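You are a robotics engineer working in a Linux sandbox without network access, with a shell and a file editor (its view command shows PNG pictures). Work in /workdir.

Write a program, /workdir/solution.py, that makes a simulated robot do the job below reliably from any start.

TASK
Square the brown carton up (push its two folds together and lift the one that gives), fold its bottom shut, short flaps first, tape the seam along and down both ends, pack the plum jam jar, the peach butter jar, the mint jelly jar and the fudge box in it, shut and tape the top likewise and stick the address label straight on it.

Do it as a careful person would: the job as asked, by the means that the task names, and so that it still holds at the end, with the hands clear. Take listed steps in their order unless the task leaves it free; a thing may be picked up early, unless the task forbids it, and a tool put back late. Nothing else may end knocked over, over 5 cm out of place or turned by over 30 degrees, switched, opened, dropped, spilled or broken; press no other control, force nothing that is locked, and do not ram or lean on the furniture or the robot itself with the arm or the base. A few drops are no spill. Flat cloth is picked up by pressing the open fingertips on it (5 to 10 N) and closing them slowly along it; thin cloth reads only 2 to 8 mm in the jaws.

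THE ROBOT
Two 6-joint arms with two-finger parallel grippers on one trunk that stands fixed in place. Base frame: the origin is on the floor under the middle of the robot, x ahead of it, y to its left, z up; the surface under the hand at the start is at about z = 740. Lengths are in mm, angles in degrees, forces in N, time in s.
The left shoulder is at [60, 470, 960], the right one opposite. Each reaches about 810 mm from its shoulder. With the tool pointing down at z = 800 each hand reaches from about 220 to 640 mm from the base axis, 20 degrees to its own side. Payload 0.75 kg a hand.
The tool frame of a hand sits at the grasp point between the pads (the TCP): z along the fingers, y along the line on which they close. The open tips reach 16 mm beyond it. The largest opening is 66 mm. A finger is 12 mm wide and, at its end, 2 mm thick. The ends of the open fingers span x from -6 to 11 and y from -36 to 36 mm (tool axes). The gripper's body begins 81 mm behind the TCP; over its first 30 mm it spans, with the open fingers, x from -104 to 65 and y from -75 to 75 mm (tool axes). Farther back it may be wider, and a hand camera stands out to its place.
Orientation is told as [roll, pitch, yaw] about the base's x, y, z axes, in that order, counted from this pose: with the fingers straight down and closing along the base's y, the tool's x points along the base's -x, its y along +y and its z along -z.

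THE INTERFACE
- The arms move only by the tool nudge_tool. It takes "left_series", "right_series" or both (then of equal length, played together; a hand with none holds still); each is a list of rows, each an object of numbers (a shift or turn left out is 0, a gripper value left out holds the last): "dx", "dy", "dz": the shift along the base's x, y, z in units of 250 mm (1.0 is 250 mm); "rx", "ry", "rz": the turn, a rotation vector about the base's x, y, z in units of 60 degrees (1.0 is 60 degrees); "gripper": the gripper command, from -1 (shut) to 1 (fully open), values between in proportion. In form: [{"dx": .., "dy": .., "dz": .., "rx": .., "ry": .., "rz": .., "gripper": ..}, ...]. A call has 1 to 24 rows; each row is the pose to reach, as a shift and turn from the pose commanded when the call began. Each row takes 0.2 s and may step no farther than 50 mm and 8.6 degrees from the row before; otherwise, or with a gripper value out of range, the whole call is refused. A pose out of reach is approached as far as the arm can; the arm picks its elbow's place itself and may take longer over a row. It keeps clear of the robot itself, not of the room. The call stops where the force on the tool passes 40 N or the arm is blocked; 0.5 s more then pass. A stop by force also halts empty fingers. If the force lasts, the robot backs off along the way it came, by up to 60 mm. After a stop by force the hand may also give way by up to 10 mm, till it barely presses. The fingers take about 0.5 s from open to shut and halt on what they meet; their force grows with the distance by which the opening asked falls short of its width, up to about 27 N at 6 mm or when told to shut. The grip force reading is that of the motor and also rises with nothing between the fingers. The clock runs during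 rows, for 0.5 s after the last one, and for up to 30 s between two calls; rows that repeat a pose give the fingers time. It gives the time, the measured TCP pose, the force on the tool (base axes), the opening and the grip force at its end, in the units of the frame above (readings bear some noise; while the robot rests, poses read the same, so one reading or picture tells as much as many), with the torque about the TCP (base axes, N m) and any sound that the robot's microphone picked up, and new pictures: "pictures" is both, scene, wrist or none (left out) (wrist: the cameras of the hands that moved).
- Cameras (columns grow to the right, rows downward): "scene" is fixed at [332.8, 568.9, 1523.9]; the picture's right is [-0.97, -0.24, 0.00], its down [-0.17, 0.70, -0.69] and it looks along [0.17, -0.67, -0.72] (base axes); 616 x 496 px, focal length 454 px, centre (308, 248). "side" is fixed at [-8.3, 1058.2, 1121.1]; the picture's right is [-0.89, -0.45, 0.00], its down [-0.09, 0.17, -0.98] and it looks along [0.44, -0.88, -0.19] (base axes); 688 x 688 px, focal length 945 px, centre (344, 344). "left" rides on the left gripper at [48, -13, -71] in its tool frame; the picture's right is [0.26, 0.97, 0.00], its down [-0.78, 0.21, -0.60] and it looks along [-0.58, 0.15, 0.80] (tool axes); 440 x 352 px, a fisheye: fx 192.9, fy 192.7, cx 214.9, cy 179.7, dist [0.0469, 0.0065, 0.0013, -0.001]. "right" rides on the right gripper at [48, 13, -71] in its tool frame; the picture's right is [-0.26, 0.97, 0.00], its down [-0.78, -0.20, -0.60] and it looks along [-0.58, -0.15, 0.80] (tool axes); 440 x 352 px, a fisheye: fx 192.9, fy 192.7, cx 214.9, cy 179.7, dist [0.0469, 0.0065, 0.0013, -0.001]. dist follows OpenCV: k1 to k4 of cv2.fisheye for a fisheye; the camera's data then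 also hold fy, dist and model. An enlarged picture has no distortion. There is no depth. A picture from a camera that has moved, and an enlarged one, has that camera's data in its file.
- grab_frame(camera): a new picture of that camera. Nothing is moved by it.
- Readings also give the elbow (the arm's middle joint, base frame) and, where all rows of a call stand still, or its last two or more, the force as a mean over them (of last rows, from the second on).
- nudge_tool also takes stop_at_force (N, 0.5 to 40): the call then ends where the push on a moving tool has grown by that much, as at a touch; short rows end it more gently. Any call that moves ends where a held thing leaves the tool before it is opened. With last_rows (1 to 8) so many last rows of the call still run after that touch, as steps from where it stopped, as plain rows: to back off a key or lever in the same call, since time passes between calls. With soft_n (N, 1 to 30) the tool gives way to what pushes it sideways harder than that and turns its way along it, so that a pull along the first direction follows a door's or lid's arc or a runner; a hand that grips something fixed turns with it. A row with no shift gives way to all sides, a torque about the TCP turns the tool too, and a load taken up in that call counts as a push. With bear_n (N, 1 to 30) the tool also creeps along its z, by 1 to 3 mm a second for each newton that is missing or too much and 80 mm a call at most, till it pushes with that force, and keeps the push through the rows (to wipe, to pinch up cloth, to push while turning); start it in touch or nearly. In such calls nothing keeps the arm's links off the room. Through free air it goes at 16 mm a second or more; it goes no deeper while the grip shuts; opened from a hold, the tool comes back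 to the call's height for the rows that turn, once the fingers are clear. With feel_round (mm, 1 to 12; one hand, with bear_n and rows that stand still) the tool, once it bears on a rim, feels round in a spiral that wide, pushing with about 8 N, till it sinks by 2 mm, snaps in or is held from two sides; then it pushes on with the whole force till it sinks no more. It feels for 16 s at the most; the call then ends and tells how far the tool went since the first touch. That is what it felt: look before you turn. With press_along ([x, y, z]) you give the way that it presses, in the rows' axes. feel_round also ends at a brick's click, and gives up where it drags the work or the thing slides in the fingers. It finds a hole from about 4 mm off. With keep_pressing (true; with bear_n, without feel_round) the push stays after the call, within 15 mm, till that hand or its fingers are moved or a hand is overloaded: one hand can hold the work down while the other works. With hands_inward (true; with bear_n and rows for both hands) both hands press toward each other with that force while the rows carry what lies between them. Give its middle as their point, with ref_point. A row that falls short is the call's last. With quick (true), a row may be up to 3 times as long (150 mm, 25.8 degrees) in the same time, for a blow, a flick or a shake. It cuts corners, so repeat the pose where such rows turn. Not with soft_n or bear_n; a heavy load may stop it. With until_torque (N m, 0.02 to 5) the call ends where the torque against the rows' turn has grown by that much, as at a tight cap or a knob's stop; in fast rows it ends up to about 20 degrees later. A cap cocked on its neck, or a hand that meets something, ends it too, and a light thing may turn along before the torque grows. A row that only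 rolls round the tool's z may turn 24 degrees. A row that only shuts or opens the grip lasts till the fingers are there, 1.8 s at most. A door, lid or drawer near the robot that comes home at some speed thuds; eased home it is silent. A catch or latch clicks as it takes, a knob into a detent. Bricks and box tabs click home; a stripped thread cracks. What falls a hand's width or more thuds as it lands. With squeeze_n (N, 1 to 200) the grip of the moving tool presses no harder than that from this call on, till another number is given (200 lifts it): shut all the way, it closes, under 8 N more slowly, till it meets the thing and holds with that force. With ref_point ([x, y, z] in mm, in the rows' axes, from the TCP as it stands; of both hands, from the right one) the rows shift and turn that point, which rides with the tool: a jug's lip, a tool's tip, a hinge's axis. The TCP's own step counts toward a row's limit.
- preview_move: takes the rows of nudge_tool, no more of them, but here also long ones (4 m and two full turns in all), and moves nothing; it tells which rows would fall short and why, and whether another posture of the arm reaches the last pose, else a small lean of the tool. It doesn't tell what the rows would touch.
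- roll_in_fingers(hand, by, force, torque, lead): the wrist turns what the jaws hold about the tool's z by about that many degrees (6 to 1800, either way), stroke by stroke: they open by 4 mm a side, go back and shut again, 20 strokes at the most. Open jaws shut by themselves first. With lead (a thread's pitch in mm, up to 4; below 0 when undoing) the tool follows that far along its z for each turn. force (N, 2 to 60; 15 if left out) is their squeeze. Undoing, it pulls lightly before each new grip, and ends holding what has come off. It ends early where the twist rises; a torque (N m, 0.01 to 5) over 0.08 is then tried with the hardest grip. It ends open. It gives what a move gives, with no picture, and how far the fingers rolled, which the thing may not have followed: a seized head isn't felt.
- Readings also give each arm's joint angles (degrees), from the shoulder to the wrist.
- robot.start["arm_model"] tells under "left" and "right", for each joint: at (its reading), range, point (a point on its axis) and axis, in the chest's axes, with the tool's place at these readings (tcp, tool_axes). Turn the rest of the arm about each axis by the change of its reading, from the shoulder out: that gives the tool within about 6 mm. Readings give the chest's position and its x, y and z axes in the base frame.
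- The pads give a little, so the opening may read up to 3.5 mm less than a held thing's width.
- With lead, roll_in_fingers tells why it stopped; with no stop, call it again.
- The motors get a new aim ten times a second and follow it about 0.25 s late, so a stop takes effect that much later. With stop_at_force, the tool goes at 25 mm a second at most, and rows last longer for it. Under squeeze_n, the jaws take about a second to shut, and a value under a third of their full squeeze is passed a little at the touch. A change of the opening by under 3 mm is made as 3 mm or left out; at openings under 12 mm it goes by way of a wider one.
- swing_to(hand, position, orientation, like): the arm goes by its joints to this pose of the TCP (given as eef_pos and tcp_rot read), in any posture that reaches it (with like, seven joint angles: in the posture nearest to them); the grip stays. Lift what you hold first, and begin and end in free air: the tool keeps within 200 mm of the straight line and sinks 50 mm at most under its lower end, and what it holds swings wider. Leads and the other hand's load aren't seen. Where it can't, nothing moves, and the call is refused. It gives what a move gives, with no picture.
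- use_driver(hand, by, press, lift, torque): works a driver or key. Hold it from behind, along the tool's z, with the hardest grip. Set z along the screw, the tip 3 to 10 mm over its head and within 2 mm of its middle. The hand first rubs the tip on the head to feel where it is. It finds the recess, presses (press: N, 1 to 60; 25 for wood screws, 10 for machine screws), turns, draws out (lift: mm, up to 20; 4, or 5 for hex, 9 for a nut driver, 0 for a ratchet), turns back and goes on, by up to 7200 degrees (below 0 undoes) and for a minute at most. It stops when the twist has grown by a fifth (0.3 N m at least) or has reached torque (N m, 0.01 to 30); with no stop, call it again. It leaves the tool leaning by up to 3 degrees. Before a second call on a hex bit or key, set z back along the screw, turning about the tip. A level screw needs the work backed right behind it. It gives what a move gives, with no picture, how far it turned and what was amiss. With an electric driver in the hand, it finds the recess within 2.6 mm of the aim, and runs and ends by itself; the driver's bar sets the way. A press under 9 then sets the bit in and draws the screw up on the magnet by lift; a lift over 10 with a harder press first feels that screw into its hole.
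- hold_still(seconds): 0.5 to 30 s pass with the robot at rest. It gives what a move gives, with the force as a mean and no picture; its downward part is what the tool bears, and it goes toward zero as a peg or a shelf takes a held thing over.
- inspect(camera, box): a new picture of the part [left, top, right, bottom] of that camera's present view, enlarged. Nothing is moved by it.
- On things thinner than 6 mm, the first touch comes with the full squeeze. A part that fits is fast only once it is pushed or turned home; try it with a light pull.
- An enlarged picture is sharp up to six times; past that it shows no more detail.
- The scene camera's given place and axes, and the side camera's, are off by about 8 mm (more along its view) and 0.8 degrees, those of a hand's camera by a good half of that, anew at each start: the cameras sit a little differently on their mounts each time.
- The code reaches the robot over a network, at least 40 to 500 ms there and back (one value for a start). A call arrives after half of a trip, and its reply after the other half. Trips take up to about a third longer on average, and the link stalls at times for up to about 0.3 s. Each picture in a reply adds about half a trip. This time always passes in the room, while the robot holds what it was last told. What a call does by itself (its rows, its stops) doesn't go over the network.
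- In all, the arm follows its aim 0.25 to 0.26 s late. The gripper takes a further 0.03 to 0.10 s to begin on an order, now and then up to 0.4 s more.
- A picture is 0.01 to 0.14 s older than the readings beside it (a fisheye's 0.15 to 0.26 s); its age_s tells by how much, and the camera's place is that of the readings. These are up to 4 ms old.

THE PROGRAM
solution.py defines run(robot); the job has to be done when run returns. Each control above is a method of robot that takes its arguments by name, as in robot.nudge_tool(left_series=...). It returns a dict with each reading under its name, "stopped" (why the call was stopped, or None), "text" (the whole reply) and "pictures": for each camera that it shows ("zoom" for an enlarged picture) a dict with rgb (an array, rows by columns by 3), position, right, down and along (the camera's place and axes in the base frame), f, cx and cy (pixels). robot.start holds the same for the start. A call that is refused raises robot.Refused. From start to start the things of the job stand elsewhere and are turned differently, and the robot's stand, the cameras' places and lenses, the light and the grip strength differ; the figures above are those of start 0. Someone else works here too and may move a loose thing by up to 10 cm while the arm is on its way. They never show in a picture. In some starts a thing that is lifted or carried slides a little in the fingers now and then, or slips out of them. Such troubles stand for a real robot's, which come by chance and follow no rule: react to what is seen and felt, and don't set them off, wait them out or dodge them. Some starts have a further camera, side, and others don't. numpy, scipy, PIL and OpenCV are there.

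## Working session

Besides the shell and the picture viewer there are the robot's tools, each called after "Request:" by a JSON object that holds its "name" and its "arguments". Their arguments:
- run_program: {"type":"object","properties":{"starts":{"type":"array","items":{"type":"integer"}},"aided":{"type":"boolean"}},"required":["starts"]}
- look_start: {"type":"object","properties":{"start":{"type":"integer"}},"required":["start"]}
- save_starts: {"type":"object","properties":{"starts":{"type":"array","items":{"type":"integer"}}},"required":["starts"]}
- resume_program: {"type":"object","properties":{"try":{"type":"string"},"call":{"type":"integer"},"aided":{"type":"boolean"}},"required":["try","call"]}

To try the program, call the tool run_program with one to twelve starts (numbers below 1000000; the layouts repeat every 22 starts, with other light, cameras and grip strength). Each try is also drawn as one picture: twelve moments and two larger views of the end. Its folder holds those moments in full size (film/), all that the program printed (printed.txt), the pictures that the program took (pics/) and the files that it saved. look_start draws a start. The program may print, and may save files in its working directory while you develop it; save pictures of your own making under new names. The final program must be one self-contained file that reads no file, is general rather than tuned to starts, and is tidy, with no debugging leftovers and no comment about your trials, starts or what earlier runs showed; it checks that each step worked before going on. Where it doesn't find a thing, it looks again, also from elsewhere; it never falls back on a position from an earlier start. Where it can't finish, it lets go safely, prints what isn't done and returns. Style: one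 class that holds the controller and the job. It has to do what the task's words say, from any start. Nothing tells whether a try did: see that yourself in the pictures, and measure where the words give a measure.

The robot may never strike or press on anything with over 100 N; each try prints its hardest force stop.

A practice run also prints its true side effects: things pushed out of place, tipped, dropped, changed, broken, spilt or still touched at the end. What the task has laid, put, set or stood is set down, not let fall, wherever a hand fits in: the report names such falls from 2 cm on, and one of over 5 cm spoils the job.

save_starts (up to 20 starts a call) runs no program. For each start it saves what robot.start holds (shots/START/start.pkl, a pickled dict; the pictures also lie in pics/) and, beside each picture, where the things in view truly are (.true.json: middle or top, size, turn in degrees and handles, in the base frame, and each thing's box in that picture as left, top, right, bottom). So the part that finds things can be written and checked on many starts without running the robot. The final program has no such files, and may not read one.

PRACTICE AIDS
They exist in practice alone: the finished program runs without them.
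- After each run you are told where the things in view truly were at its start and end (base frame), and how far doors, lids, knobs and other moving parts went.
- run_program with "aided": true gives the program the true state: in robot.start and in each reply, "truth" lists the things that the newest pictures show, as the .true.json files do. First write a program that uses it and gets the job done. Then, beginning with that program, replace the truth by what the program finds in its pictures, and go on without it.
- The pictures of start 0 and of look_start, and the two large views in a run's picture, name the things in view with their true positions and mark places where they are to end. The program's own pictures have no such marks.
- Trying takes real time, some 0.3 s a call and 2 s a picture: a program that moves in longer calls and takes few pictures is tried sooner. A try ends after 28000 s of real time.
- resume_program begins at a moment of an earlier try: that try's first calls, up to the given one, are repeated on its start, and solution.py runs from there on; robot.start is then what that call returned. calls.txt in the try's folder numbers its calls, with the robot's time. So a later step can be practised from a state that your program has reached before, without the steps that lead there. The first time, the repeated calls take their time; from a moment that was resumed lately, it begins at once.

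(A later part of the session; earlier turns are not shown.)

```bash
cd /workdir && cat src/a_geometry.py src/b_control.py
```

```text
"""Builds a flat carton up, packs it, tapes it shut and labels it.

Lengths are in mm and angles in degrees. A pose is a pair (position, rotation matrix) in the
base frame; a waypoint may add the opening of the jaws as a third item.
"""
import itertools
import math
import re

import cv2
import numpy as np
from scipy.optimize import least_squares, minimize
from scipy.spatial.transform import Rotation


def vec(*values):
    return np.array(values, float)


X, Y, Z = np.eye(3)
DOWN = np.diag([-1., 1., -1.])
SIGN = {'left': 1, 'right': -1}
SIDE = {k: side for side, k in SIGN.items()}
SHOULDER = {'left': vec(60, 470, 960), 'right': vec(60, -470, 960)}
UPPER_ARM, FOREARM, HAND, FINGERTIP = 305.9, 300., 199.7, 16.
FINGER_TAPER = 18
JOINT_LOW = vec(-175, -104, 2, -175, -105, -175)
JOINT_HIGH = vec(175, 70, 178, 175, 126, 175)
# Friction and sag leave each joint within this band round its command, before any load.
PLAY_LOW = vec(-.12, -.3, -.05, -.2, 0, -.17)
PLAY_HIGH = vec(.15, .75, .75, .2, .3, .15)
TABLE = 740.
PLATFORM = 185, 835  # front edge and top of the robot's own stand


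def unit(v):
    v = np.asarray(v, float)
    return v / np.linalg.norm(v, axis=-1, keepdims=True)


def cos_sin(angle):
    return math.cos(math.radians(angle)), math.sin(math.radians(angle))


def bearing(v):
    return math.degrees(math.atan2(v[1], v[0]))


def wrap(angle, period=360):
    return (angle + period / 2) % period - period / 2


def rx(angle):
    c, s = cos_sin(angle)
    return np.array([[1, 0, 0], [0, c, -s], [0, s, c]])


def ry(angle):
    c, s = cos_sin(angle)
    return np.array([[c, 0, s], [0, 1, 0], [-s, 0, c]])


def rz(angle):
    c, s = cos_sin(angle)
    return np.array([[c, -s, 0], [s, c, 0], [0, 0, 1]])


def from_rotvec(v):
    return Rotation.from_rotvec(v, degrees=True).as_matrix()


def to_rotvec(rot):
    return Rotation.from_matrix(rot).as_rotvec(degrees=True)


def blend(a, b, t):
    return a[0] + (b[0] - a[0]) * t, from_rotvec(to_rotvec(b[1] @ a[1].T) * t) @ a[1]


def apart(a, b):
    """Distance and angle between two poses."""
    return np.linalg.norm(a[0] - b[0]), np.linalg.norm(to_rotvec(a[1] @ b[1].T))


def hand(heading, pitch=90, roll=0):
    """Fingers pointing along `heading`, `pitch` below level, rolled about their own axis.

    Unrolled, the jaws close on a level line and the camera hangs on the near, lower side.
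    """
    return rz(heading) @ ry(pitch - 90) @ DOWN @ rz(roll)


def tips_at(point, rot, *opening):
    return (point - rot[:, 2] * FINGERTIP, rot) + opening


def forward(side, q):
    k = -SIGN[side]
    waist = rz(k * q[0])
    elbow = SHOULDER[side] + waist @ ry(q[1] - 78.79) @ X * UPPER_ARM
    forearm = waist @ ry(q[1] + q[2] - 90)
    end = forearm @ rx(k * q[3]) @ ry(q[4]) @ rx(k * q[5])
    rot = np.c_[-end[:, 2], end[:, 1], end[:, 0]]
    return elbow + forearm[:, 0] * FOREARM + rot[:, 2] * HAND, rot


def inverse(side, point, rot):
    """Joint angles for both postures of the wrist; a wrist out of reach is drawn in."""
    k = -SIGN[side]
    wrist = point - rot[:, 2] * HAND - SHOULDER[side]
    d = min(np.linalg.norm(wrist), UPPER_ARM + FOREARM - 1)
    rise = math.degrees(math.atan2(wrist[2], math.hypot(wrist[0], wrist[1])))
    up = math.degrees(math.acos((UPPER_ARM**2 + d * d - FOREARM**2) / (2 * UPPER_ARM * d)))
    down = math.degrees(math.acos((FOREARM**2 + d * d - UPPER_ARM**2) / (2 * FOREARM * d)))
    arm = [k * bearing(wrist), 78.79 - rise - up, 11.21 + up + down]
    m = (rz(bearing(wrist)) @ ry(down - rise)).T @ np.c_[rot[:, 2], rot[:, 1], -rot[:, 0]]
    bend = math.degrees(math.acos(np.clip(m[0, 0], -1, 1)))
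    first, last = bearing((-m[2, 0], m[1, 0])), bearing((m[0, 2], m[0, 1]))
    return [vec(*arm, k * first, bend, k * last),
            vec(*arm, k * wrap(first + 180), -bend, k * wrap(last + 180))]


def joint_room(q):
    return min((q - JOINT_LOW).min(), (JOINT_HIGH - q).min())


def reach(side, point, rot):
    return np.linalg.norm(point - rot[:, 2] * HAND - SHOULDER[side])


def shoulder_load(q, payload):
    """Torque in N m that the arm and a payload in kg put on the shoulder."""
    upper, fore = UPPER_ARM * cos_sin(q[1] - 78.79)[0], FOREARM * cos_sin(q[1] + q[2] - 90)[0]
    tool = (ry(q[1] + q[2] - 90) @ rx(q[3]) @ ry(q[4]))[0, 0]
    return (2.29 * upper + 1.42 * fore + 100 * tool + payload * (upper + fore + HAND * tool)) / 102


def within_reach(side, pose):
    """The pose, with the hand leant toward its shoulder as far as the arm needs."""
    point, rot = pose[:2]
    for _ in range(30):
        if reach(side, point, rot) < 590:
            break
        rot = from_rotvec(2 * unit(np.cross(rot[:, 2], point - SHOULDER[side]))) @ rot
    return (point, rot) + pose[2:]


def hand_outline(side, pose, opening):
    """Points on fingers, rail, cameras and wrist, for keeping the hand off things."""
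    half = [(x * k, opening / 2 + y, z) for k in (1, -1)
            for x, y, z in ((6, 2, 16), (15, 13, -12), (24, 24, -40), (22, 24, -72))]
    half += [(x * k, y, z) for k in (1, -1) for x, y, z in (
        (15, 75, -80), (23, 40, -80), (30, 0, -80), (15, 75, -102), (30, 30, -140), (35, 35, -200))]
    half += [(-100, 21, -92), (-110, 21, -118), (-80, 21, -102), (-50, 21, -112)]
    lens = [(x, y - 13 * SIGN[side], z) for y in (-15, 15) for x, z in ((65, -74), (44, -60))]
    return pose[0] + np.r_[half, np.array(half) * (1, -1, 1), lens] @ pose[1].T


def outside(points, x, y, half_x, half_y, rounding):
    """How far points lie outside a rounded rectangle, seen from above."""
    out = np.abs(points[..., :2] - (x, y)) - (half_x, half_y)
    return np.linalg.norm(np.maximum(out, 0), axis=-1) + np.minimum(out.max(-1), 0) - rounding


def level_grid(centre, half_x, half_y, step):
    x, y = (np.arange(-(half // step), half // step + 1) * step for half in (half_x, half_y))
    return np.stack(np.meshgrid(x, y, [0], indexing='ij'), -1)[:, :, 0] + centre


def block_distance(points, blocks, centre, yaw):
    """Least distance from points to a thing made of rounded blocks; below 0 inside it."""
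    local = (points - (*centre[:2], TABLE)) @ rz(yaw)
    least = math.inf
    for *shape, height in blocks:
        least = min(least, np.maximum(outside(local, *shape), local[:, 2] - height).min())
    return least


def rectangle(half_x, half_y, z=0):
    """Points all round a level rectangle."""
    t = np.linspace(-1, 1, 12, endpoint=False)
    ring = np.r_[np.c_[t, t * 0 + 1], np.c_[t * 0 + 1, -t]]
    return np.c_[np.r_[ring, -ring] * (half_x, half_y), np.full(48, z)]


def cuboid(half_x, half_y, low, high):
    return np.array(list(itertools.product((-half_x, half_x), (-half_y, half_y), (low, high))), float)


def cylinder(x, y, radius, low, high):
    return np.array([vec(x, y, z) + rz(a) @ X * radius for a in range(0, 360, 12) for z in (low, high)])


def carton_solids(shape, x, y, yaw, angle):
    """The carton as convex solids; the angle is that of a tube's sides, or of the long flaps."""
    if shape == 'flat':
        parts = [cuboid(122, HALF_FLAT, 0, 7)]
    elif shape == 'tube':
        c, s = cos_sin(angle)
        ring = [(102, 1), (102 - 149 * c, 2 + 149 * s), (-102 - 149 * c, 2 + 149 * s), (-102, 1)]
        parts = [np.array([(end, *corner) for corner in pair for end in (-122, 122)])
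                 for pair in zip(ring, ring[1:] + ring[:1])]
    elif shape == 'lying':
        parts = [cuboid(86, 76, 0, 206)]
    else:
        rim = RIMS[shape] - TABLE
        parts = [cuboid(103, 76, 0, rim + 71 * (shape == 'open'))]
        out, z = on_flap(HALF_WIDTH, angle, 74)
        parts += [np.array([(end, k * side, up) for end in (-100, 100)
                            for side, up in ((76, rim), (out, rim + z))]) for k in (1, -1)]
    return [(BROWN, corners @ rz(yaw).T + (x, y, TABLE)) for corners in parts]


def on_flap(hinge, angle, radius, out=0):
    """Distance from the carton's middle, and height, of a point on the outer face of a flap."""
    c, s = cos_sin(angle)
    return hinge - radius * s + (2 + out) * c, radius * c + (2 + out) * s


CARTON, GUN, FEEDER, FUDGE = 'brown carton', 'tape gun', 'label feeder', 'fudge box'
LABEL = 'address label'
JARS = 'plum jam jar', 'peach butter jar', 'mint jelly jar'
ITEMS = *JARS, FUDGE
# Each thing as rounded blocks: x and y of the middle, half length, half width, rounding, height.
BLOCKS = {'flat': [(0, 0, 122, 174, 0, 12)], 'tube': [(0, -15, 122, 118, 0, 152)],
          'standing': [(0, 0, 103, 76, 0, 245)], 'inverted': [(0, 0, 103, 76, 0, 174)],
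          'lying': [(0, 0, 86, 76, 0, 206)],
          'open': [(0, 0, 103, 76, 0, 174)], 'shut': [(0, 0, 103, 76, 0, 103)],
          GUN: [(33, 7, 0, 0, 54, 58), (-90, -16, 68, 14, 0, 48), (60, -30, 94, 32, 0, 58)],
          FEEDER: [(0, 0, 60, 59, 0, 76)], LABEL: [(0, 0, 38, 57, 0, 76)],
          FUDGE: [(0, 0, 40, 22.5, 0, 40)], **{jar: [(0, 0, 0, 0, 26, 66)] for jar in JARS}}
# Tints against the table: warmth (red over blue), redness and brightness, as logarithms.
BROWN, ORANGE, RED, GOLD = (.45, 0, 0), (.9, 0, -.25), (.85, .8, -.35), (.45, 0, .1)
WHITE, CREAM, SLATE, SHADE = (-.08, 0, .45), (.08, 0, .4), (-.1, 0, -.35), (.45, 0, -.5)
# How each thing looks from above: layers of (height, [rounded rectangle and its tint]).
PATTERNS = {
    CARTON: [(749, [(0, 0, 122, 174, 0, BROWN), (86, 27, 36, 2.5, 0, SHADE),
                    (-86, 27, 36, 2.5, 0, SHADE)])],
    GUN: [(795, [(33, 7, 0, 0, 53, ORANGE), (33, 7, 0, 0, 36, RED)]),
          (775, [(-92, -17, 65, 13, 0, RED)])],
    LABEL: [(815, [(0, 26, 52, 52, 0, SLATE), (0, 0, 38, 57, 0, WHITE), (0, -14, 33, 6.5, 0, RED)])],
    FUDGE: [(780, [(0, 0, 40, 22.5, 0, RED), (0, 0, 40, 15.5, 0, CREAM)])],
    **{jar: [(806, [(0, 0, 0, 0, 25, GOLD), (0, 0, 0, 0, 17, WHITE)])] for jar in JARS}}
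WIDTHS = {FUDGE: 45, **{jar: 52 for jar in JARS}}
HALF_LENGTH, HALF_WIDTH, HALF_FLAT = 101.5, 74.5, 174.
PACK_PITCH = 62
SEAM = -25  # the seam's heading at which the right arm bears the gun best
HOLDING = hand(-75, 38, 180)
# The gun's frame: from the handle's middle toward the roller, toward the roll, and across.
GUN_CENTRE, ROLLER = vec(94.3, 17.2, 0), vec(234, -35, 0)
GUN_GRIP = vec(46, 0, -1), hand(180, 84)
GUN_SOLIDS = [(RED, cuboid(65, 10, -15, 15)), (ORANGE, cylinder(125, 25, 54, -25, 25)),
              (RED, cylinder(125, 25, 38, 26, 26))]
# For each state of the carton: the height of its walls' top, and likely values of its one angle.
RIMS = {'flat': TABLE, 'tube': TABLE, 'standing': 911, 'inverted': 911, 'lying': 946,
        'open': 840, 'shut': 840}
BENDS = {'tube': (25, 55, 85), 'inverted': (50, 90), 'shut': (50, 90)}
# Joint angles from which a hand's camera sees the table, with every joint well exercised.
TOUR = np.array([
    (50, -15, 125, -45, 40, -115), (75, 25, 75, -65, 100, -120), (45, 15, 70, -15, 45, -160),
    (25, -15, 130, 60, 20, -160), (50, -25, 140, -45, 20, -40), (60, -20, 155, -130, 55, -15),
    (60, 25, 65, -30, 90, -15), (35, 0, 80, -10, 80, 35), (55, 35, 35, -15, 100, 50),
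    (25, 35, 40, 50, 95, 40), (-5, 20, 60, 30, 110, -20), (-35, -35, 150, 85, 80, 40),
    (0, -15, 105, 0, 70, 0)], float)


class Unfinished(Exception):
    """A step could not be done."""


class Bumped(Unfinished):
    """A hand met something that stopped it."""


class CartonPacker:
    """Controls both arms and does the job with them."""

    def __init__(self, robot):
        self.robot = robot
        self.reply, self.sounds = robot.start, []
        # Per arm: 6 joint offsets, 3 shoulder shifts, 3 camera shifts, 3 camera turns.
        self.errors = {side: np.zeros(15) for side in SIGN}
        self.payload = {side: 0. for side in SIGN}
        self.restart_from_readings()
        self.things = {}
        self.table_tint = {side: np.zeros(3) for side in SIGN}
        self.shape, self.skew = 'flat', 0.
        self.flat_place = self.swept = self.gun_home = self.gun_grip = None

    # ------------------------------------------------------------------ arms

    def call(self, control, **arguments):
        self.reply = control(**arguments)
        for line in re.findall('heard: (.*)', self.reply['text']):
            self.sounds += line.split(', ')

    def joints(self, side):
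        return np.delete(vec(*self.reply[side + '_joint angles']), 2)

    def true_pose(self, side, q):
        point, rot = forward(side, q + self.errors[side][:6])
        return point + self.errors[side][6:9], rot

    def pose(self, side):
        return self.true_pose(side, self.joints(side))

    def goal(self, side):
        return self.true_pose(side, self.aim[side])

    def opening(self, side):
        return self.reply[side + '_opening']

    def force(self, side):
        return vec(*self.reply[side + '_contact_force'])

    def torque(self, side):
        return vec(*self.reply[side + '_wrist_torque'])

    def postures(self, side, pose):
        error = self.errors[side]
        return [q - error[:6] for q in inverse(side, pose[0] - error[6:9], pose[1])]

    def nearest(self, side, pose, q):
        return min(self.postures(side, pose), key=lambda other: np.abs(other - q).sum())

    def play_band(self, side, q):
        load = shoulder_load(q, self.payload[side]) * vec(0, 1, 0, 0, 0, 0)
        return PLAY_LOW + .08 * load, PLAY_HIGH + .2 * load

    def command(self, side, q, play):
        return forward(side, q - play - self.trim[side])

    def plan_rows(self, paths, speed, turn):
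        """Cuts straight paths into rows of (joints, play, command, opening) for each hand."""
        state = {s: (self.aim[s], self.play[s], self.command(s, self.aim[s], self.play[s]))
                 for s in paths}
        begin = {s: self.goal(s) for s in paths}
        rows = []
        for waypoints in zip(*paths.values()):
            ends = dict(zip(paths, waypoints))
            spans = [apart(ends[s], begin[s]) for s in paths]
            count = math.ceil(max(max(d / speed, a / turn) for d, a in spans) * 5 - .01) or 1
            for i in range(1, count + 1):
                after = {}
                for s in paths:
                    q = self.nearest(s, blend(begin[s], ends[s], i / count), state[s][0])
                    play = np.clip(state[s][1] - 15 * (q - state[s][0]), *self.play_band(s, q))
                    after[s] = q, play, self.command(s, q, play)
                spans = [apart(after[s][2], state[s][2]) for s in paths]
                parts = math.ceil(max(max(d / 48, a / 8.2) for d, a in spans)) or 1
                for j in range(1, parts + 1):
                    rows.append({s: (*after[s][:2], blend(state[s][2], after[s][2], j / parts),
                                     ends[s][2:]) for s in paths})
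                state = after
            begin = ends
        return rows

    def move(self, speed=150., turn=35., hold=0, options=None, **paths):
        """Moves one hand or both through waypoints; False if the robot stopped on the way."""
        rows = self.plan_rows(paths, speed, turn)
        rows += rows[-1:] * hold
        for first in range(0, len(rows), 24):
            chunk, series = rows[first:first + 24], {}
            for s in paths:
                origin, axes = self.command(s, self.aim[s], self.play[s])
                series[s + '_series'] = []
                for _, _, (point, rot), opening in (row[s] for row in chunk):
                    values = np.r_[(point - origin) / 250, to_rotvec(rot @ axes.T) / 60,
                                   np.clip(np.divide(opening, 33) - 1, -1, 1)]
                    names = 'dx', 'dy', 'dz', 'rx', 'ry', 'rz', 'gripper'
                    series[s + '_series'].append(dict(zip(names, values.tolist())))
            self.call(self.robot.nudge_tool, **series, **(options or {}))
            if self.was_stopped():
                return False
            for s in paths:
                self.aim[s], self.play[s] = chunk[-1][s][:2]
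        return True

    def was_stopped(self):
        reason = self.reply['stopped']
        if reason:
            self.restart_from_readings()
            if 'left the tool' not in reason:
                raise Bumped(reason)
        return bool(reason)

    def restart_from_readings(self):
        """At the start, and after a stop, the robot holds its hands where they stand."""
        self.aim = {side: self.joints(side) for side in SIGN}
        self.play = {side: sum(self.play_band(side, self.aim[side])) / 2 for side in SIGN}
        self.trim = {side: np.zeros(6) for side in SIGN}

    def go(self, side, *waypoints, **how):
        return self.move(**{side: waypoints}, **how)

    def both(self, path, **how):
        """Moves both hands; `path` gives the waypoints for 1 (left) and -1 (right)."""
        return self.move(**{side: path(k) for side, k in SIGN.items()}, **how)

    def shifted(self, side, shift, *opening):
        point, rot = self.goal(side)
        return (point + shift, rot) + opening

    def shift(self, side, shift, *opening, **how):
        return self.go(side, self.shifted(side, shift, *opening), **how)

    def grip(self, side, opening, **options):
        return self.go(side, self.shifted(side, 0, opening), hold=2, options=options)

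    def retrim(self, side, trim):
        self.aim[side] = self.aim[side] + trim - self.trim[side]
        self.trim[side] = trim

    def settle(self, *sides, within=1.5):
        """In free air: takes out what the soft joints have left of a move. False if blocked."""
        goals, trims = {s: self.goal(s) for s in sides}, dict(self.trim)
        misses = dict.fromkeys(sides, math.inf)
        for attempt in range(3):
            before, misses = misses, {s: apart(self.pose(s), goals[s])[0] for s in sides}
            blocked = [s for s in sides if misses[s] > max(5, .85 * before[s])]
            off = blocked or [s for s in sides if misses[s] > within and attempt < 2]
            if not off:
                break
            for s in off:
                self.retrim(s, trims[s] if blocked else self.trim[s] + self.joints(s) - self.aim[s])
            if not self.move(**{s: [goals[s]] for s in off}) or blocked:
                self.trace('! blocked', off)
                return False
        return True

    def tips(self, side):
        point, rot = self.pose(side)
        return point + rot[:, 2] * FINGERTIP

    def span(self):
        return np.linalg.norm(self.tips('left') - self.tips('right'))

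    def lower(self, side, height, **how):
        """Goes on down until the hand, as measured, is at this height."""
        return self.shift(side, Z * (height - self.pose(side)[0][2]), speed=40, **how)

    def swing_joints(self, side, q):
        point, rot = forward(side, q)
        angles = Rotation.from_matrix(rot @ DOWN).as_euler('xyz', degrees=True)
        self.call(self.robot.swing_to, hand=side, position=point.tolist(),
                  orientation=angles.tolist(), like=np.insert(q, 2, 0).tolist())
        if self.was_stopped():
            return False
        self.aim[side] = self.joints(side)
        self.play[side] = np.clip(self.aim[side] - q, *self.play_band(side, q))
        self.trim[side] = self.aim[side] - q - self.play[side]
        return True

    def ease(self, side, q, poses):
        """How far the joints keep from their limits, and the wrist from straight, along a path."""
        least = math.inf
        for a, b in zip(poses, poses[1:]):
            for t in np.linspace(0, 1, 7):
                q = min((q + wrap(other - q) for other in self.postures(side, blend(a, b, t))),
                        key=lambda other: np.abs(other - q).sum())
                least = min(least, joint_room(q), 3 * abs(q[4]))
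        return least

    def sweeps_clear(self, side, a, b):
        """Whether the hand keeps off the things on the table while its joints go from a to b."""
        rooms = [self.clearance(hand_outline(side, self.true_pose(side, a + (b - a) * t), 66))
                 for t in np.linspace(0, 1, 15)]
        return min(rooms) > min(35, rooms[0] - 2, rooms[-1] - 2)

    def swing(self, side, pose, *then):
        """Goes to a pose through free air, in the posture that suits the poses that follow."""
        end, other = self.postures(side, pose)
        if then and self.ease(side, end, (pose, *then)) < min(15, self.ease(side, other, (pose, *then))):
            end = other
        away = vec(0, SIGN[side] * 40, 50)
        for out, back in sorted(itertools.product(range(4), repeat=2), key=sum):
            leave = within_reach(side, self.shifted(side, away * out))
            arrive = within_reach(side, (pose[0] + away * back, pose[1]))
            q = self.nearest(side, arrive, end) if back else end
            if joint_room(q) < -2 and back or not self.sweeps_clear(
                    side, self.nearest(side, leave, self.aim[side]), q):
                continue
            if out:
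                self.go(side, leave)
            try:
                self.swing_joints(side, q)
            except self.robot.Refused:
                continue
            if back:
                self.go(side, pose[:2])
            return
        raise Bumped(f'the {side} arm found no free way')
```

```bash
cd /workdir && cat src/c_calibrate.py src/d_see.py src/e_fit.py src/j_find.py
```

```text
    # ------------------------------------------------------------------ cameras

    def look(self, side):
        """A picture from a hand's camera, with the joint angles it was taken at."""
        self.call(self.robot.hold_still, seconds=.5)
        view = dict(self.robot.grab_frame(camera=side)['pictures'][side])
        view.update(side=side, joints=self.joints(side), opening=self.opening(side),
                    other=self.joints(SIDE[-SIGN[side]]))
        point, rot = forward(side, view['joints'])
        view['mount'] = (rot.T @ (view['position'] - point),
                         rot.T @ np.c_[view['right'], view['down'], view['along']])
        return self.place_camera(view)

    def place_camera(self, view):
        error = self.errors[view['side']]
        point, rot = self.true_pose(view['side'], view['joints'])
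        view['eye'] = point + rot @ (view['mount'][0] + error[9:12])
        view['axes'] = rot @ from_rotvec(error[12:]) @ view['mount'][1]
        return view

    @staticmethod
    def lens(view, angle):
        """Picture radius, in focal lengths, of a ray `angle` radians off the fisheye's axis."""
        return angle * np.polyval([*view['dist'][::-1], 1], angle * angle)

    def rays(self, view, pixels):
        """Directions, in the camera's axes, that these pixels look along."""
        flat = (np.asarray(pixels, float) - (view['cx'], view['cy'])) / (view['f'], view['fy'])
        radius = np.linalg.norm(flat, axis=-1, keepdims=True) + 1e-9
        angles = np.linspace(0, 1.6, 800)
        angle = np.interp(radius, self.lens(view, angles), angles)
        return np.concatenate([flat / radius * np.sin(angle), np.cos(angle)], -1)

    def project(self, view, points):
        local = (points - view['eye']) @ view['axes']
        radius = np.linalg.norm(local[..., :2], axis=-1, keepdims=True) + 1e-9
        scale = self.lens(view, np.arctan2(radius, local[..., 2:])) / radius
        return local[..., :2] * scale * (view['f'], view['fy']) + (view['cx'], view['cy'])

    def match_features(self, views):
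        """Rays to the same spots from pairs of views: (view, view, ray, ray), as arrays."""
        sift = cv2.SIFT_create(700, contrastThreshold=.015, enable_precise_upscale=True)
        found = []
        for view in views:
            points, marks = sift.detectAndCompute(
                cv2.cvtColor(view['rgb'], cv2.COLOR_RGB2GRAY), None)
            small = [i for i, point in enumerate(points) if point.size < 12]
            marks = np.sqrt(marks[small] / marks[small].sum(1, keepdims=True))
            found.append((self.rays(view, [points[i].pt for i in small]), marks))
        matches = []
        for i, (rays_i, marks_i) in enumerate(found):
            for j, (rays_j, marks_j) in enumerate(found[:i]):
                unlike = 1 - marks_i @ marks_j.T
                best = unlike.argmin(1)
                least, second = np.partition(unlike, 1, axis=1)[:, :2].T
                on_fingers = np.linalg.norm(rays_i - rays_j[best], axis=1) < .02
                good = ((least < .55 * second) & ~on_fingers
                        & (unlike.argmin(0)[best] == np.arange(len(best))))
                matches += [(i, j, rays_i[k], rays_j[best[k]]) for k in np.flatnonzero(good)]
        return [np.array(column) for column in zip(*matches)]

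    def calibrate(self, views):
        """Finds the errors of joints and camera mounts with which all views agree."""
        first, second, rays_a, rays_b = self.match_features(views)
        spread = np.tile(vec(1, .4, .4, 3, 2, 3, 2, 2, 1, 4, 4, 4, .3, .3, .3), 2)

        def misses(x):
            self.errors = {'left': x[:15].copy(), 'right': x[15:].copy()}
            eyes = np.array([self.place_camera(view)['eye'] for view in views])
            axes = np.array([view['axes'] for view in views])
            a = np.einsum('nij,nj->ni', axes[first], rays_a)
            b = np.einsum('nij,nj->ni', axes[second], rays_b)
            base = unit(eyes[second] - eyes[first])
            across_a, across_b = np.cross(base, a), np.cross(base, b)
            size = np.sqrt((across_a**2 + across_b**2).sum(1) + .01)
            return (across_a * b).sum(1) / size * views[0]['f']

        x = np.zeros(30)
        for gate, scale in ((25, 5), (6, 1.5), (2, .5)):
            kept = np.abs(misses(x)) < gate

            def residuals(x):
                soft = np.sqrt(np.log1p((misses(x)[kept] / scale)**2))
                return np.r_[np.copysign(soft, misses(x)[kept]) * .5, x / spread]
            x = least_squares(residuals, x, x_scale=spread, ftol=1e-4).x
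        return np.count_nonzero(np.abs(misses(x)) < 1)


    # ------------------------------------------------------------------ seeing

    def unhidden(self, view):
        """Where a picture shows the room, and not the fingers or the rim of the lens."""
        rows, columns = view['rgb'].shape[:2]
        mask = np.zeros((rows, columns), np.uint8)
        cv2.circle(mask, (round(view['cx']), round(view['cy'])), 215, 1, -1)
        point, rot = self.true_pose(view['side'], view['joints'])
        for k in (1, -1):
            rings = np.array([[(x * half, k * (view['opening'] / 2 + y), z)
                               for x in (1, 0, -1) for y in (-2, thick)]
                              for z in np.linspace(19, -73, 14)
                              for half, thick in [np.minimum(vec(8, 4) + (16 - z) * vec(.32, .4), 27)]])
            pixels = self.project(view, point + rings @ rot.T).astype(np.int32)
            for pair in zip(pixels, pixels[1:]):
                cv2.fillConvexPoly(mask, cv2.convexHull(np.vstack(pair)), 0)
        return mask.astype(np.float32)

    def tints(self, view):
        """The picture as warmth, redness, brightness and a fourth layer that is 1 where it counts."""
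        if 'tints' not in view:
            red, green, blue = np.moveaxis(np.log(view['rgb'].astype(np.float32) + 6), 2, 0)
            mask, light = self.unhidden(view), (red + green + blue) / 3
            around = cv2.blur(light * mask, (101, 101)) / (cv2.blur(mask, (101, 101)) + 1e-6)
            view['tints'] = np.dstack([red - blue, 1.7 * (.58 * red - green + .42 * blue),
                                       light - around, mask])
        return view['tints'] - np.append(self.table_tint[view['side']], 0).astype(np.float32)

    def sample(self, view, image, points):
        """What an image of this view holds at a two-dimensional array of points."""
        return cv2.remap(image, self.project(view, points).astype(np.float32), None, cv2.INTER_LINEAR)

    def balance_colours(self, views):
        """Takes the table's own tint, as each camera shows it, for neutral."""
        table = level_grid(vec(480, 0, TABLE), 160, 560, 20)
        for side in SIGN:
            seen = np.vstack([self.sample(view, self.tints(view), table).reshape(-1, 4)
                              for view in views if view['side'] == side])
            self.table_tint[side] += np.median(seen[seen[:, 3] > .99, :3], axis=0) * (1, 1, 0)

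    def top_view(self, views, grid):
        """The tints of a level grid of points, from the views that see each point best."""
        total = np.zeros(grid.shape[:2] + (4,))
        for view in views:
            seen = self.sample(view, self.tints(view), grid)
            ray = view['eye'] - grid
            weight = (seen[..., 3] > .99) * (1e5 * ray[..., 2] / np.linalg.norm(ray, axis=2)**3 / 300)**2
            total += seen * weight[..., None]
        return (total[..., :3] / (total[..., 3:] + 1e-9)).astype(np.float32)

    @staticmethod
    def likeness(top, shapes, yaw, step):
        """For each point of a top view, how well a pattern laid there correlates with it."""
        size = max(math.hypot(abs(x) + a, abs(y) + b) + r for x, y, a, b, r, _ in shapes) + 12
        grid = level_grid(0, size, size, step) @ rz(yaw)
        pattern, mask = np.zeros(grid.shape, np.float32), np.zeros(grid.shape[:2], np.float32)
        for *shape, tint in shapes:
            distance = outside(grid, *shape)
            pattern += np.clip(.5 - distance / (step + 1), 0, 1)[..., None] * (tint - pattern)
            mask = np.maximum(mask, distance < size / 8)
        mask /= mask.sum()
        pattern -= (pattern * mask[..., None]).sum((0, 1))
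        product = sum(cv2.filter2D(top[..., i], -1, pattern[..., i] * mask) for i in range(3))
        variance = (cv2.filter2D(top * top, -1, mask) - cv2.filter2D(top, -1, mask)**2).sum(2)
        expected = (pattern**2 * mask[..., None]).sum()
        return product / np.sqrt(expected * (np.maximum(variance, 0) + expected / 8))

    def match_pattern(self, name, views, centre, span, yaws, step, avoid=()):
        """The (likeness, place, yaw) that fits a thing's pattern best within a span of a centre."""
        margin = 225 if name == CARTON else 175 if name == GUN else 100
        grid = level_grid(vec(*centre[:2], 0), span[0] + margin, span[1] + margin, step)
        allowed = outside(grid, *centre[:2], *span, 0) <= 0
        for place in avoid:
            allowed &= outside(grid, *place[:2], 0, 0, 45) > 0
        layers = [(self.top_view(views, grid + Z * z), shapes) for z, shapes in PATTERNS[name]]
        best = -1, centre, 0
        for yaw in yaws:
            fits = allowed * np.mean([self.likeness(*layer, yaw, step) for layer in layers], axis=0)
            if fits.max() > best[0]:
                best = fits.max(), grid[np.unravel_index(fits.argmax(), fits.shape)], yaw
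        return best

    def locate(self, name, views, centre, span, yaws, avoid=()):
        """The same, first roughly and then to the millimetre."""
        step = 5 if name in (CARTON, GUN) else 3
        _, centre, yaw = self.match_pattern(name, views, centre, span, yaws, step, avoid)
        yaws = [0] if name in JARS else yaw + np.arange(-6, 6.1, 1.5)
        fit, centre, yaw = self.match_pattern(name, views, centre, (9, 9), yaws, step / 3)
        return fit, vec(*centre[:2], PATTERNS[name][0][0]), yaw

    def evidence(self, view, colour):
        """Per pixel: 1 where it has the colour, -1 where it has not, 0 where a hand hides it."""
        warmth, redness, _, seen = np.moveaxis(self.tints(view), 2, 0)
        red = np.clip((redness - .45) / .15, -1, 1)
        warm = np.clip((warmth - .55 * colour[0]) / .12, -1, 1)
        side = SIDE[-SIGN[view['side']]]
        other = hand_outline(side, self.true_pose(side, view['other']), 30)
        hidden = np.zeros_like(seen)
        if ((other - view['eye']) @ view['axes'][:, 2]).min() > 30:
            cv2.fillConvexPoly(hidden, cv2.convexHull(self.project(view, other).astype(np.int32)), 1)
        found = red if colour == RED else np.minimum(warm, -red)
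        return seen * np.maximum(found, hidden - 1)

    def outline_score(self, views, solids, margin):
        """A function that tells how well the outlines of (colour, corners) solids fit the views.

        The views are resampled as plain cameras that frame the given solids with a margin.
        """
        frames, colours = [], sorted({colour for colour, _ in solids})
        for view in views:
            rays = np.vstack([corners for _, corners in solids]) - view['eye']
            along = unit(unit(rays).mean(0))
            right = unit(np.cross(view['axes'][:, 1], along))
            axes = np.c_[right, np.cross(along, right), along]
            focal = 160 / min(np.abs(rays @ axes[:, :2] / (rays @ axes[:, 2:])).max() + margin, 1.7)
            grid = view['eye'] + level_grid(Z * focal, 160, 160, 1).swapaxes(0, 1) @ axes.T
            layers = [self.sample(view, self.evidence(view, colour), grid) for colour in colours]
            for layer in layers:
                known = np.abs(layer)
                layer -= .6 * known * cv2.blur(layer, (21, 21)) / (cv2.blur(known, (21, 21)) + 1e-3)
            frames.append((view['eye'], axes, focal, layers))

        def score(solids):
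            total = area = 0
            for eye, axes, focal, layers in frames:
                canvas = np.zeros((321, 321), np.uint8)
                for colour, corners in solids:
                    local = (corners - eye) @ axes
                    pixels = 16 * (local[:, :2] * focal / np.maximum(local[:, 2:], 5) + 160)
                    cv2.fillConvexPoly(canvas, cv2.convexHull(pixels.astype(np.int32)),
                                       colours.index(colour) + 1, shift=4)
                for i, layer in enumerate(layers):
                    covered = layer[canvas == i + 1]
                    total, area = total + covered.sum(), area + np.abs(covered).sum()
            return total, total / (area + 1)
        return score

    @staticmethod
    def best_fit(score, start, steps):
        for scale in (1, .3):
            simplex = start + np.vstack([0 * steps, np.diag(steps * scale)])
            start = minimize(lambda x: -score(x), start, method='Nelder-Mead', options={
                'initial_simplex': simplex, 'xatol': .15, 'fatol': math.inf, 'maxfev': 500}).x
        return start

    def fit_carton(self, views, shapes):
        """The (shape, centre, yaw, angle) that fits best, and how purely brown its outline is."""
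        centre, yaw = self.things[CARTON]
        score = self.outline_score(views, carton_solids('standing', *centre[:2], yaw, 0), .25)
        fits = []
        for shape in shapes:
            def fit(x):
                return score(carton_solids(shape, *x))[0]
            tried = [vec(centre[0] + x, centre[1] + y, yaw + turn, angle)
                     for x, y, turn, angle in itertools.product(
                         (0, -55, 55), (0, -55, 55), range(-60, 91, 30), BENDS.get(shape, [0]))]
            for start in sorted(tried, key=fit)[-2:]:
                x = self.best_fit(fit, start, vec(20, 20, 12, 10))
                fits.append((*score(carton_solids(shape, *x)), shape, x))
        _, purity, shape, x = max(fits, key=lambda fit: fit[0])
        return shape, vec(*x[:2], RIMS[shape]), yaw + wrap(x[2] - yaw, 180), x[3], purity

    def fit_gun(self, view):
        """How the hand holds the gun, and how purely the gun's colours fill its outline."""
        point, rot = self.true_pose('right', view['joints'])

        def grip(x):
            return x[:3], from_rotvec(x[3:]) @ GUN_GRIP[1]

        def solids(x):
            place, turn = grip(x)
            return [(colour, point + (corners - place) @ turn @ rot.T) for colour, corners in GUN_SOLIDS]

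        def fit(x):
            return score(solids(x))[0] - 15 * (x[1]**2 + x[3]**2)

        start = np.r_[self.gun_grip[0], to_rotvec(self.gun_grip[1] @ GUN_GRIP[1].T)]
        score = self.outline_score([view], solids(start), .1)
        tried = [start + (u, 0, 0, 0, pivot, 0) for u in (-12, 0, 8) for pivot in range(-24, 25, 8)]
        x = self.best_fit(fit, max(tried, key=fit), vec(5, 2, 4, 2, 5, 4))
        return grip(x), score(solids(x))[1]

    # ------------------------------------------------------------------ finding things

    def watch(self, *sides):
        """Pictures of the carton from above the near corners of the table."""
        for side in sides:
            k = SIGN[side]
            self.swing(side, (vec(260, k * 205 + self.things[CARTON][0][1] / 2, 1040), hand(-k * 55)))
        self.move(**{side: [self.shifted(side, 0, 66)] for side in sides})
        return [self.look(side) for side in sides]

    def survey(self):
        views = []
        for side in SIGN:
            self.swing_joints(side, TOUR[-1])
        for side in SIGN:
            for joints in TOUR:
                self.swing_joints(side, joints)
                views.append(self.look(side))
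        self.calibrate(views)
        self.find_all(views)
```

```bash
cd /workdir && cat src/k_open.py src/m_pack.py
```

```text
    # ------------------------------------------------------------------ opening the carton

    def at(self, x, y, z, rot, *opening):
        """Fingertips at a place in the carton's frame."""
        centre, yaw = self.things[CARTON]
        return tips_at(centre + rz(yaw) @ vec(x, y, z), rz(yaw) @ rot, *opening)

    def gap(self):
        """The y of the gun's left side and of the feeder's right side."""
        (gun, _), (feeder, yaw) = self.things[GUN], self.things[FEEDER]
        return gun[1] + 65, feeder[1] - np.abs(cos_sin(yaw)).sum() * 60

    def work_place(self):
        """Where the carton stands for taping and packing."""
        low, high = self.gap()
        return vec(400, max(min(-5, high - 190), low + 130, -35), 0)

    @staticmethod
    def on_fold(k, inward, z, lean=None):
        """Place and attitude of open fingers at the flat carton's left (1) or right (-1) fold."""
        lean = 14.5 - 1.5 * k if lean is None else lean
        return 0, k * (HALF_FLAT - inward), z + 10.5 * cos_sin(lean)[1], hand(-k * 90, 90 - lean)

    def next_stop(self, yaw):
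        """Where the flat carton is slid to: far turns are made where there is most room."""
        place, heading = self.flat_place
        if abs(yaw - heading) > 58:
            return vec(430, sum(self.gap()) / 2, TABLE), yaw + np.sign(heading - yaw) * 58
        return place, heading

    def fold_room(self, centre, yaw):
        """How clear of gun and feeder the flat carton is, with a hand beside each fold."""
        shape = np.vstack([rectangle(122, 174), rectangle(70, 110)] + [
            hand_outline(side, tips_at(vec(x, y, z), rot), 66)
            for side, k in SIGN.items() for x, y, z, rot in [self.on_fold(k, -12, 0)]])
        return self.clearance(shape @ rz(yaw).T + centre, (CARTON,) + ITEMS)

    def plan_squaring(self):
        """Chooses where the flat carton is to lie, and notes what it sweeps on its way there."""
        self.flat_place = min(
            ((vec(x, y, TABLE), yaw) for x, y, yaw in itertools.product(
                range(375, 511, 15), range(-120, 161, 8), range(-15, 16, 5))),
            key=lambda place: (5 * max(0, 15 - self.fold_room(*place)) + abs(place[0][0] - 450) / 6
                               + abs(place[0][1]) / 10 + abs(place[1]) / 2))
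        centre, yaw = self.things[CARTON]
        self.swept = rectangle(122, 240) @ rz(self.flat_place[1]).T + self.flat_place[0]
        while True:
            place, heading = self.next_stop(yaw)
            self.swept = np.vstack([self.swept] + [
                rectangle(122, 174) @ rz(yaw + (heading - yaw) * t).T + centre + (place - centre) * t
                for t in np.linspace(.2, 1, 5)])
            centre, yaw = place, heading
            if yaw == self.flat_place[1]:
                return

    def line_up_flat(self):
        """Slides the flat carton, under both hands, to where its folds can be got at."""
        for _ in range(8):
            centre, yaw = self.find_carton('flat')
            place, heading = self.next_stop(yaw)
            shift, turn = place - centre, heading - yaw
            self.trace('room', round(self.fold_room(centre, yaw)), place, heading)
            if (abs(turn) < 7 and np.linalg.norm(shift) < 20
                    and self.fold_room(centre, yaw) > min(9, self.fold_room(place, heading) - 4)):
                return

            def spot(k, t, z):
                point = centre + shift * t + rz(turn * (t - .5)) @ Y * k * 72 + Z * z
                return within_reach(SIDE[k], tips_at(point, hand(-k * 90, 70), 0))

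            self.both(lambda k: [spot(k, 0, 130), spot(k, 0, 30)])
            self.settle(*SIGN)
            self.both(lambda k: [spot(k, 0, 1)], speed=40)
            self.both(lambda k: [spot(k, t, 1) for t in (.25, .5, .75, 1)], speed=50)
            self.trace('dragged')
            self.both(lambda k: [spot(k, 1, 18)], speed=15)
            self.both(lambda k: [spot(k, 1, 130)])
        raise Unfinished('the flat carton would not slide into place')

    def square(self, height):
        """Pushes the folds together, lifts the right one and bends the walls past square.

        The walls give only when the fingertips meet the folds at their very hinges: the left one
        on the table, the right one about `height` over it. False if they stay flat.
        """
        floor, hinge = {1: 0, -1: 0}, {1: .3, -1: height}

        def fold(k, inward, z, lean=None):
            return self.at(*self.on_fold(k, inward, z + floor[k], lean), 66)

        def pushing(k, inward, lift=0):
            return fold(k, inward, hinge[k] + lift * (k < 0))

        def over_fold(inward, z, lean, depth=14):
            c, s = cos_sin(FINGER_TAPER - lean)
            return within_reach('right', fold(-1, inward - depth * s, z - depth * c, lean))

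        def raised(k, angle, z=8):
            c, s = cos_sin(angle)
            if k > 0:
                return fold(k, 6 + z * c / s, z, max(13, angle - 39))
            return over_fold(9 + 145 * (1 - c), 4 + 145 * s, np.interp(angle, (38, 56, 90), (6, -3, -10)),
                             min(14, angle - 32))

        def bent(k, angle):
            c, s = cos_sin(angle)
            if k > 0:
                return fold(k, 6 + 200 * (1 - c), 6 + 200 * s, 51 + angle * .3)
            return over_fold(154 - min(angle, 10) / 2, 149, angle * .48 - 10)

        self.both(lambda k: [fold(k, 0, 130), fold(k, -15, 16)])
        self.settle(*SIGN)
        self.both(lambda k: [fold(k, -15, -5)], speed=30)
        floor = {k: self.pose(side)[0][2] - fold(k, 0, 0)[0][2] for k, side in SIDE.items()}
        self.trace('floor', vec(*floor.values()))
        self.both(lambda k: [fold(k, -17, 12), pushing(k, -9)], speed=30)
        self.settle(*SIGN, within=.6)
        self.both(lambda k: [pushing(k, -3)], speed=25)
        self.settle(*SIGN, within=.6)
        self.both(lambda k: [pushing(k, 0), pushing(k, 9, 4)], speed=25)
        flat = self.span()
        self.trace('flat', round(flat))
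        if flat > 2 * HALF_FLAT - 5:
            self.both(lambda k: [pushing(k, 10, 28), pushing(k, 19, 28), pushing(k, 19, 68)], speed=20)
        self.trace('gave', round(flat - self.span()))
        if not 3 < flat - self.span() < 21:
            self.both(lambda k: [pushing(k, 6, 3), pushing(k, -12, 3), fold(k, -12, 130)], speed=50)
            return False
        self.both(lambda k: [raised(k, angle, .3) for angle in (38, 47, 56)], speed=50)
        self.trace('56')
        self.both(lambda k: [raised(k, 62)])
        low, high = self.gap()
        self.things[CARTON] = vec(445, np.clip(0, low + 145, high - 240) - 72, TABLE), 0
        self.both(lambda k: [raised(k, 62)], speed=50, turn=15)
        self.trace('57')
        self.both(lambda k: [raised(k, angle) for angle in (71, 80, 90)], speed=50)
        self.trace('square')
        self.both(lambda k: [bent(k, a) for a in (4, 10, 20)], speed=50)
        self.trace('half')
        self.both(lambda k: [bent(k, a) for a in (30, 40, 50)], speed=50)
        self.trace('bent')
        self.both(lambda k: [bent(k, a) for a in (40, 30, 20, 10, 0)], speed=60)
        self.move(left=[self.shifted('left', vec(0, 25, 10)), self.shifted('left', vec(0, 50, 170))],
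                  right=[self.shifted('right', vec(0, -50, 0)), self.shifted('right', vec(0, -70, 70))],
                  speed=80)
        return True

    def stand_up(self):
        """Takes the open carton by both short bottom flaps and stands it on its top end."""
        centre, yaw = self.things[CARTON]
        middle = centre + rz(yaw) @ (rx(self.skew) @ Z * HALF_WIDTH + Z * 1.5)
        place = self.work_place() * (0, .5, 0) + X * 390

        def flap(k, t, height, back=0, *opening):
            axes = rz(yaw * (1 - t)) @ ry(90 * t)
            skewed = axes @ rx(self.skew * max(1 - 2 * t, 0))
            rot = axes @ hand(0, 17)
            point = middle + (place - middle) * min(1.5 * t, 1)
            point = vec(*point[:2], height) + axes @ Y * k * HALF_LENGTH + skewed @ vec(-85, 0, 30)
            return (point - rot[:, 2] * back, rot) + opening

        for side, k in SIGN.items():
            self.swing(side, flap(k, 0, middle[2] + 80, 70), flap(k, 0, middle[2]), flap(k, 1, 878))
        self.both(lambda k: [flap(k, 0, middle[2], 60, 50)])
        self.settle(*SIGN)
        self.both(lambda k: [flap(k, 0, middle[2])], speed=70)
        self.both(lambda k: [flap(k, 0, middle[2], 0, 0)], hold=4)
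        self.trace('pinched')
        self.both(lambda k: [flap(k, t, z) for t, z in ((.17, 860), (.45, 888), (.72, 895), (1, 878))],
                  speed=100)
        self.both(lambda k: [flap(k, 1, 858)], speed=40)
        self.trace('stood')
        self.both(lambda k: [flap(k, 1, 861, 0, 40)], hold=3)
        self.move(**{side: [self.shifted(side, Z * 10), within_reach(side, self.shifted(side, Z * 75))]
                     for side in SIGN})
        self.things[CARTON] = place, -90

    def crease_short_flaps(self):
        """Bends both short bottom flaps right in, so that they spring back only to shut."""
        def straddle(k, out, z, lean, opening):
            return self.at(-k * out, 7, z - 4, rz(90) @ rx(-k * lean) @ DOWN, opening)

        def push(k, angle, radius, lean, opening, off=0):
            out, z = on_flap(HALF_LENGTH, angle, radius, off)
            c, s = cos_sin(lean)
            return straddle(k, out + c * opening / 2, z - s * opening / 2, lean, opening)

        self.both(lambda k: [push(k, 0, 120, 25, 0, 30), push(k, 0, 50, 25, 0, 25)])
        self.settle(*SIGN)
        self.both(lambda k: [push(k, *way) for way in (
            (0, 50, 25, 0), (25, 50, 20, 0), (50, 46, 10, 30), (75, 42, 5, 60), (100, 38, 5, 60),
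            (125, 35, 5, 60))], speed=60)
        for opening in (30, 16, 8):
            self.both(lambda k: [straddle(k, 104 - opening / 2, -25, 5, opening)], speed=30, hold=1)
        self.trace('creased')
        self.both(lambda k: [straddle(k, 85, -22, 5, 60), straddle(k, 85, 50, 10, 60),
                             straddle(k, 100, 110, 15, 60)], speed=60)

    # ------------------------------------------------------------------ packing

    def clearance(self, points, but=()):
        """Least distance from these points to the things on the table."""
        return min(block_distance(points, BLOCKS[self.shape if name == CARTON else name], *place)
                   for name, place in self.things.items() if name not in but)

    def grasp(self, name, heading, flatter):
        """The pose that holds an item, and the one to come at it from.

        A jar is come at level, so that the fingers centre it, the box from above.
        """
        box, rot = name == FUDGE, hand(heading, PACK_PITCH - flatter)
        point = vec(*self.things[name][0][:2], TABLE + (31 if box else 51)) - rot[:, 2] * 8
        return (point, rot), (point - 45 * unit(rot[:, 2] * (1, 1, box)), rot)

    def grasp_cost(self, name, side, heading, flatter):
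        poses = self.grasp(name, heading, flatter)
        joints = [self.postures(side, pose)[0] for pose in poses]
        if reach(side, *poses[0]) > 590 or min(map(joint_room, joints)) < 5:
            return math.inf
        outline = np.vstack([hand_outline(side, pose, 66) for pose in poses])
        room = min(self.clearance(outline, [name]), outline[:, 2].min() - TABLE + 10,
                   np.maximum(outline[:, 0] - PLATFORM[0], outline[:, 2] - PLATFORM[1]).min())
        return (4 * max(0, 15 - room) + 2 * flatter + 25 * self.askew(name, heading)
                + 2 * max(0, 22 - min(q[4] for q in joints)) + max(abs(q[3]) for q in joints) / 20
                + abs(joints[0][5]) / 20 + reach(side, poses[0][0], DOWN) / 20)

    def askew(self, name, heading):
        return name == FUDGE and abs(wrap(self.things[name][1] - heading, 180)) > 7

    def choose_grasp(self, name):
        """The arm, and the heading and flatness of its hand, that suit an item best."""
        ways = itertools.product(SIGN, wrap(self.things[name][1] + np.arange(0, 360, 15)), (0, 8, 16))
        way = min(ways, key=lambda way: self.grasp_cost(name, *way))
        if self.grasp_cost(name, *way) == math.inf:
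            raise Unfinished(f'the {name} is out of reach')
        return way

    def holds(self, side, name):
        return abs(self.opening(side) - WIDTHS[name] + 1) < 4

    def come_to(self, name, side, near):
        """Brings the open hand to a pose near an item, looking whether that stays put."""
        point, rot = near()
        self.swing(side, within_reach(side, (point + Z * 130, rot)))
        self.grip(side, 66)
        if not self.still_there(name, side):
            return False
        self.go(side, within_reach(side, near()))
        self.settle(side)
        return self.still_there(name, side)

    def turn_box(self, side, heading):
        """Turns the fudge box where it lies, till it points along a heading."""
        def pose(turned, up=0):
            centre, yaw = self.things[FUDGE]
            rot = within_reach(side, (centre, hand(heading + wrap(yaw - heading, 180) * (1 - turned))))[1]
            return tips_at(vec(*centre[:2], TABLE + 19 + up), rot)

        if self.come_to(FUDGE, side, lambda: pose(0, 45)):
            self.go(side, pose(0), speed=40)
            self.grip(side, 0, squeeze_n=8)
            self.go(side, pose(.3), pose(.6), pose(1))
            self.trace('turned', heading)
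            self.let_go(side, 66)
            self.things[FUDGE] = self.things[FUDGE][0], heading

    def pick(self, name):
        """Takes an item up. Gives the arm, and the heading and flatness of its hand."""
        for _ in range(8):
            side, heading, flatter = self.choose_grasp(name)
            if self.askew(name, heading):
                self.turn_box(side, heading)
            elif (self.come_to(name, side, lambda: self.grasp(name, heading, flatter)[1])
                  and not self.askew(name, heading)):
                self.go(side, self.grasp(name, heading, flatter)[0], speed=60)
                self.grip(side, 0, squeeze_n=10 if name == FUDGE else 200)
                self.payload[side] = .1 if name == FUDGE else .2
                lifted = self.go(side, within_reach(side, self.shifted(side, Z * 15)), speed=40)
                self.trace('picked', name, heading, flatter)
                if lifted and self.holds(side, name):
                    return side, heading, flatter
                self.let_go(side, 66)
            self.rise(side)
        raise Unfinished(f'the {name} could not be picked up')

    def rise(self, side):
        self.go(side, within_reach(side, self.shifted(side, Z * max(0, 910 - self.goal(side)[0][2]))))

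    def let_go(self, side, opening):
        self.grip(side, opening, squeeze_n=200)
        self.payload[side] = 0

    def in_lane(self, name, centre):
        """Whether an item here would be in the way of the work on the carton."""
        if centre[0] < 605 and abs(centre[1] - self.work_place()[1]) < 270:
            return True
        return self.shape == 'flat' and block_distance(self.swept, BLOCKS[name], centre, 0) < 25

    def free_spot(self, name, side):
        """A bare place aside, handy for this arm and near the item."""
        centre = self.things[name][0]
        spots = [vec(x, y * SIGN[side], TABLE) for x in range(420, 641, 20) for y in range(200, 561, 20)]
        return min(spots, key=lambda spot: (
            1000 * (self.in_lane(name, spot) or not self.is_bare(spot))
            + 10 * max(0, 90 - self.clearance(spot[None], [name]))
            + abs(np.linalg.norm((spot - SHOULDER[side])[:2]) - 550)
            + np.linalg.norm(spot - centre) / 5))

    def set_aside(self, name, side, heading, flatter):
        """Carries the held item to a free spot and turns it for a good grasp."""
        start, rot = self.grasp(name, heading, flatter)[0]
        spot = self.free_spot(name, side)

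        def cost(new):
            self.things[name] = spot, new
            return (self.grasp_cost(name, side, new, flatter) + self.grasp_cost(name, side, new, 0)
                    + abs(wrap(new - heading)) / 15)

        self.things[name] = spot, min(range(-90, 91, 15), key=cost)
        point, turned = self.grasp(name, self.things[name][1], flatter)[0]
        self.go(side, within_reach(side, (start + Z * 95, rot)), (point + Z * 95, turned),
                (point + Z * 15, turned))
        self.lower(side, point[2] - 1)
        self.trace('aside', name, spot)
        self.let_go(side, 66)
        self.rise(side)

    def clear_lane(self):
        self.widen_gap()
        self.plan_squaring()
        for name in ITEMS:
            if self.in_lane(name, self.things[name][0]):
                self.set_aside(name, *self.pick(name))

    def put_in(self, name, side, grasp, end):
        """Takes the held item in at the far side, where the hand fits, and over to its slot."""
        k = SIGN[side]
        level = grasp[0][2] + 7

        def pose(x, y, above, turn):
            centre, yaw = self.things[CARTON]
            rot = hand(yaw - k * (90 - turn), PACK_PITCH)
            point = centre + rz(yaw) @ vec(x, -k * y, 0) - rot[:, 2] * 8
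            return within_reach(side, (vec(*point[:2], level + above), rot))

        entry, slot = (28, (8, 24, 8, 5)) if name == FUDGE else (34, (end * 52, 43, 8, end * 35))
        self.go(side, within_reach(side, (grasp[0] + Z * 190, grasp[1])), pose(0, entry, 195, 0))
        self.go(side, pose(0, entry, 178, 0), speed=60)
        self.settle(side, within=3)
        self.go(side, pose(0, entry, 40, 0), speed=70)
        self.trace('in')
        self.go(side, pose(*slot), speed=40)
        self.lower(side, level - 2)
        self.trace('down')
        self.let_go(side, WIDTHS[name] + 8)
        self.go(side, pose(slot[0] * .8, entry, 35, slot[3] * .8), pose(0, entry, 50, 0), speed=50)
        self.go(side, pose(0, entry, 150, 0))
        self.shift(side, vec(-40, k * 170, 20), 66)
        del self.things[name]

    def pack(self):
        ends = {side: [1, -1] for side in SIGN}
        for name in ITEMS:
            self.find_carton('open')
            side, heading, flatter = self.pick(name)
            if flatter:
                self.set_aside(name, side, heading, flatter)
                side, heading, flatter = self.pick(name)
            self.put_in(name, side, self.grasp(name, heading, flatter)[0],
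                        0 if name == FUDGE else ends[side].pop())
```

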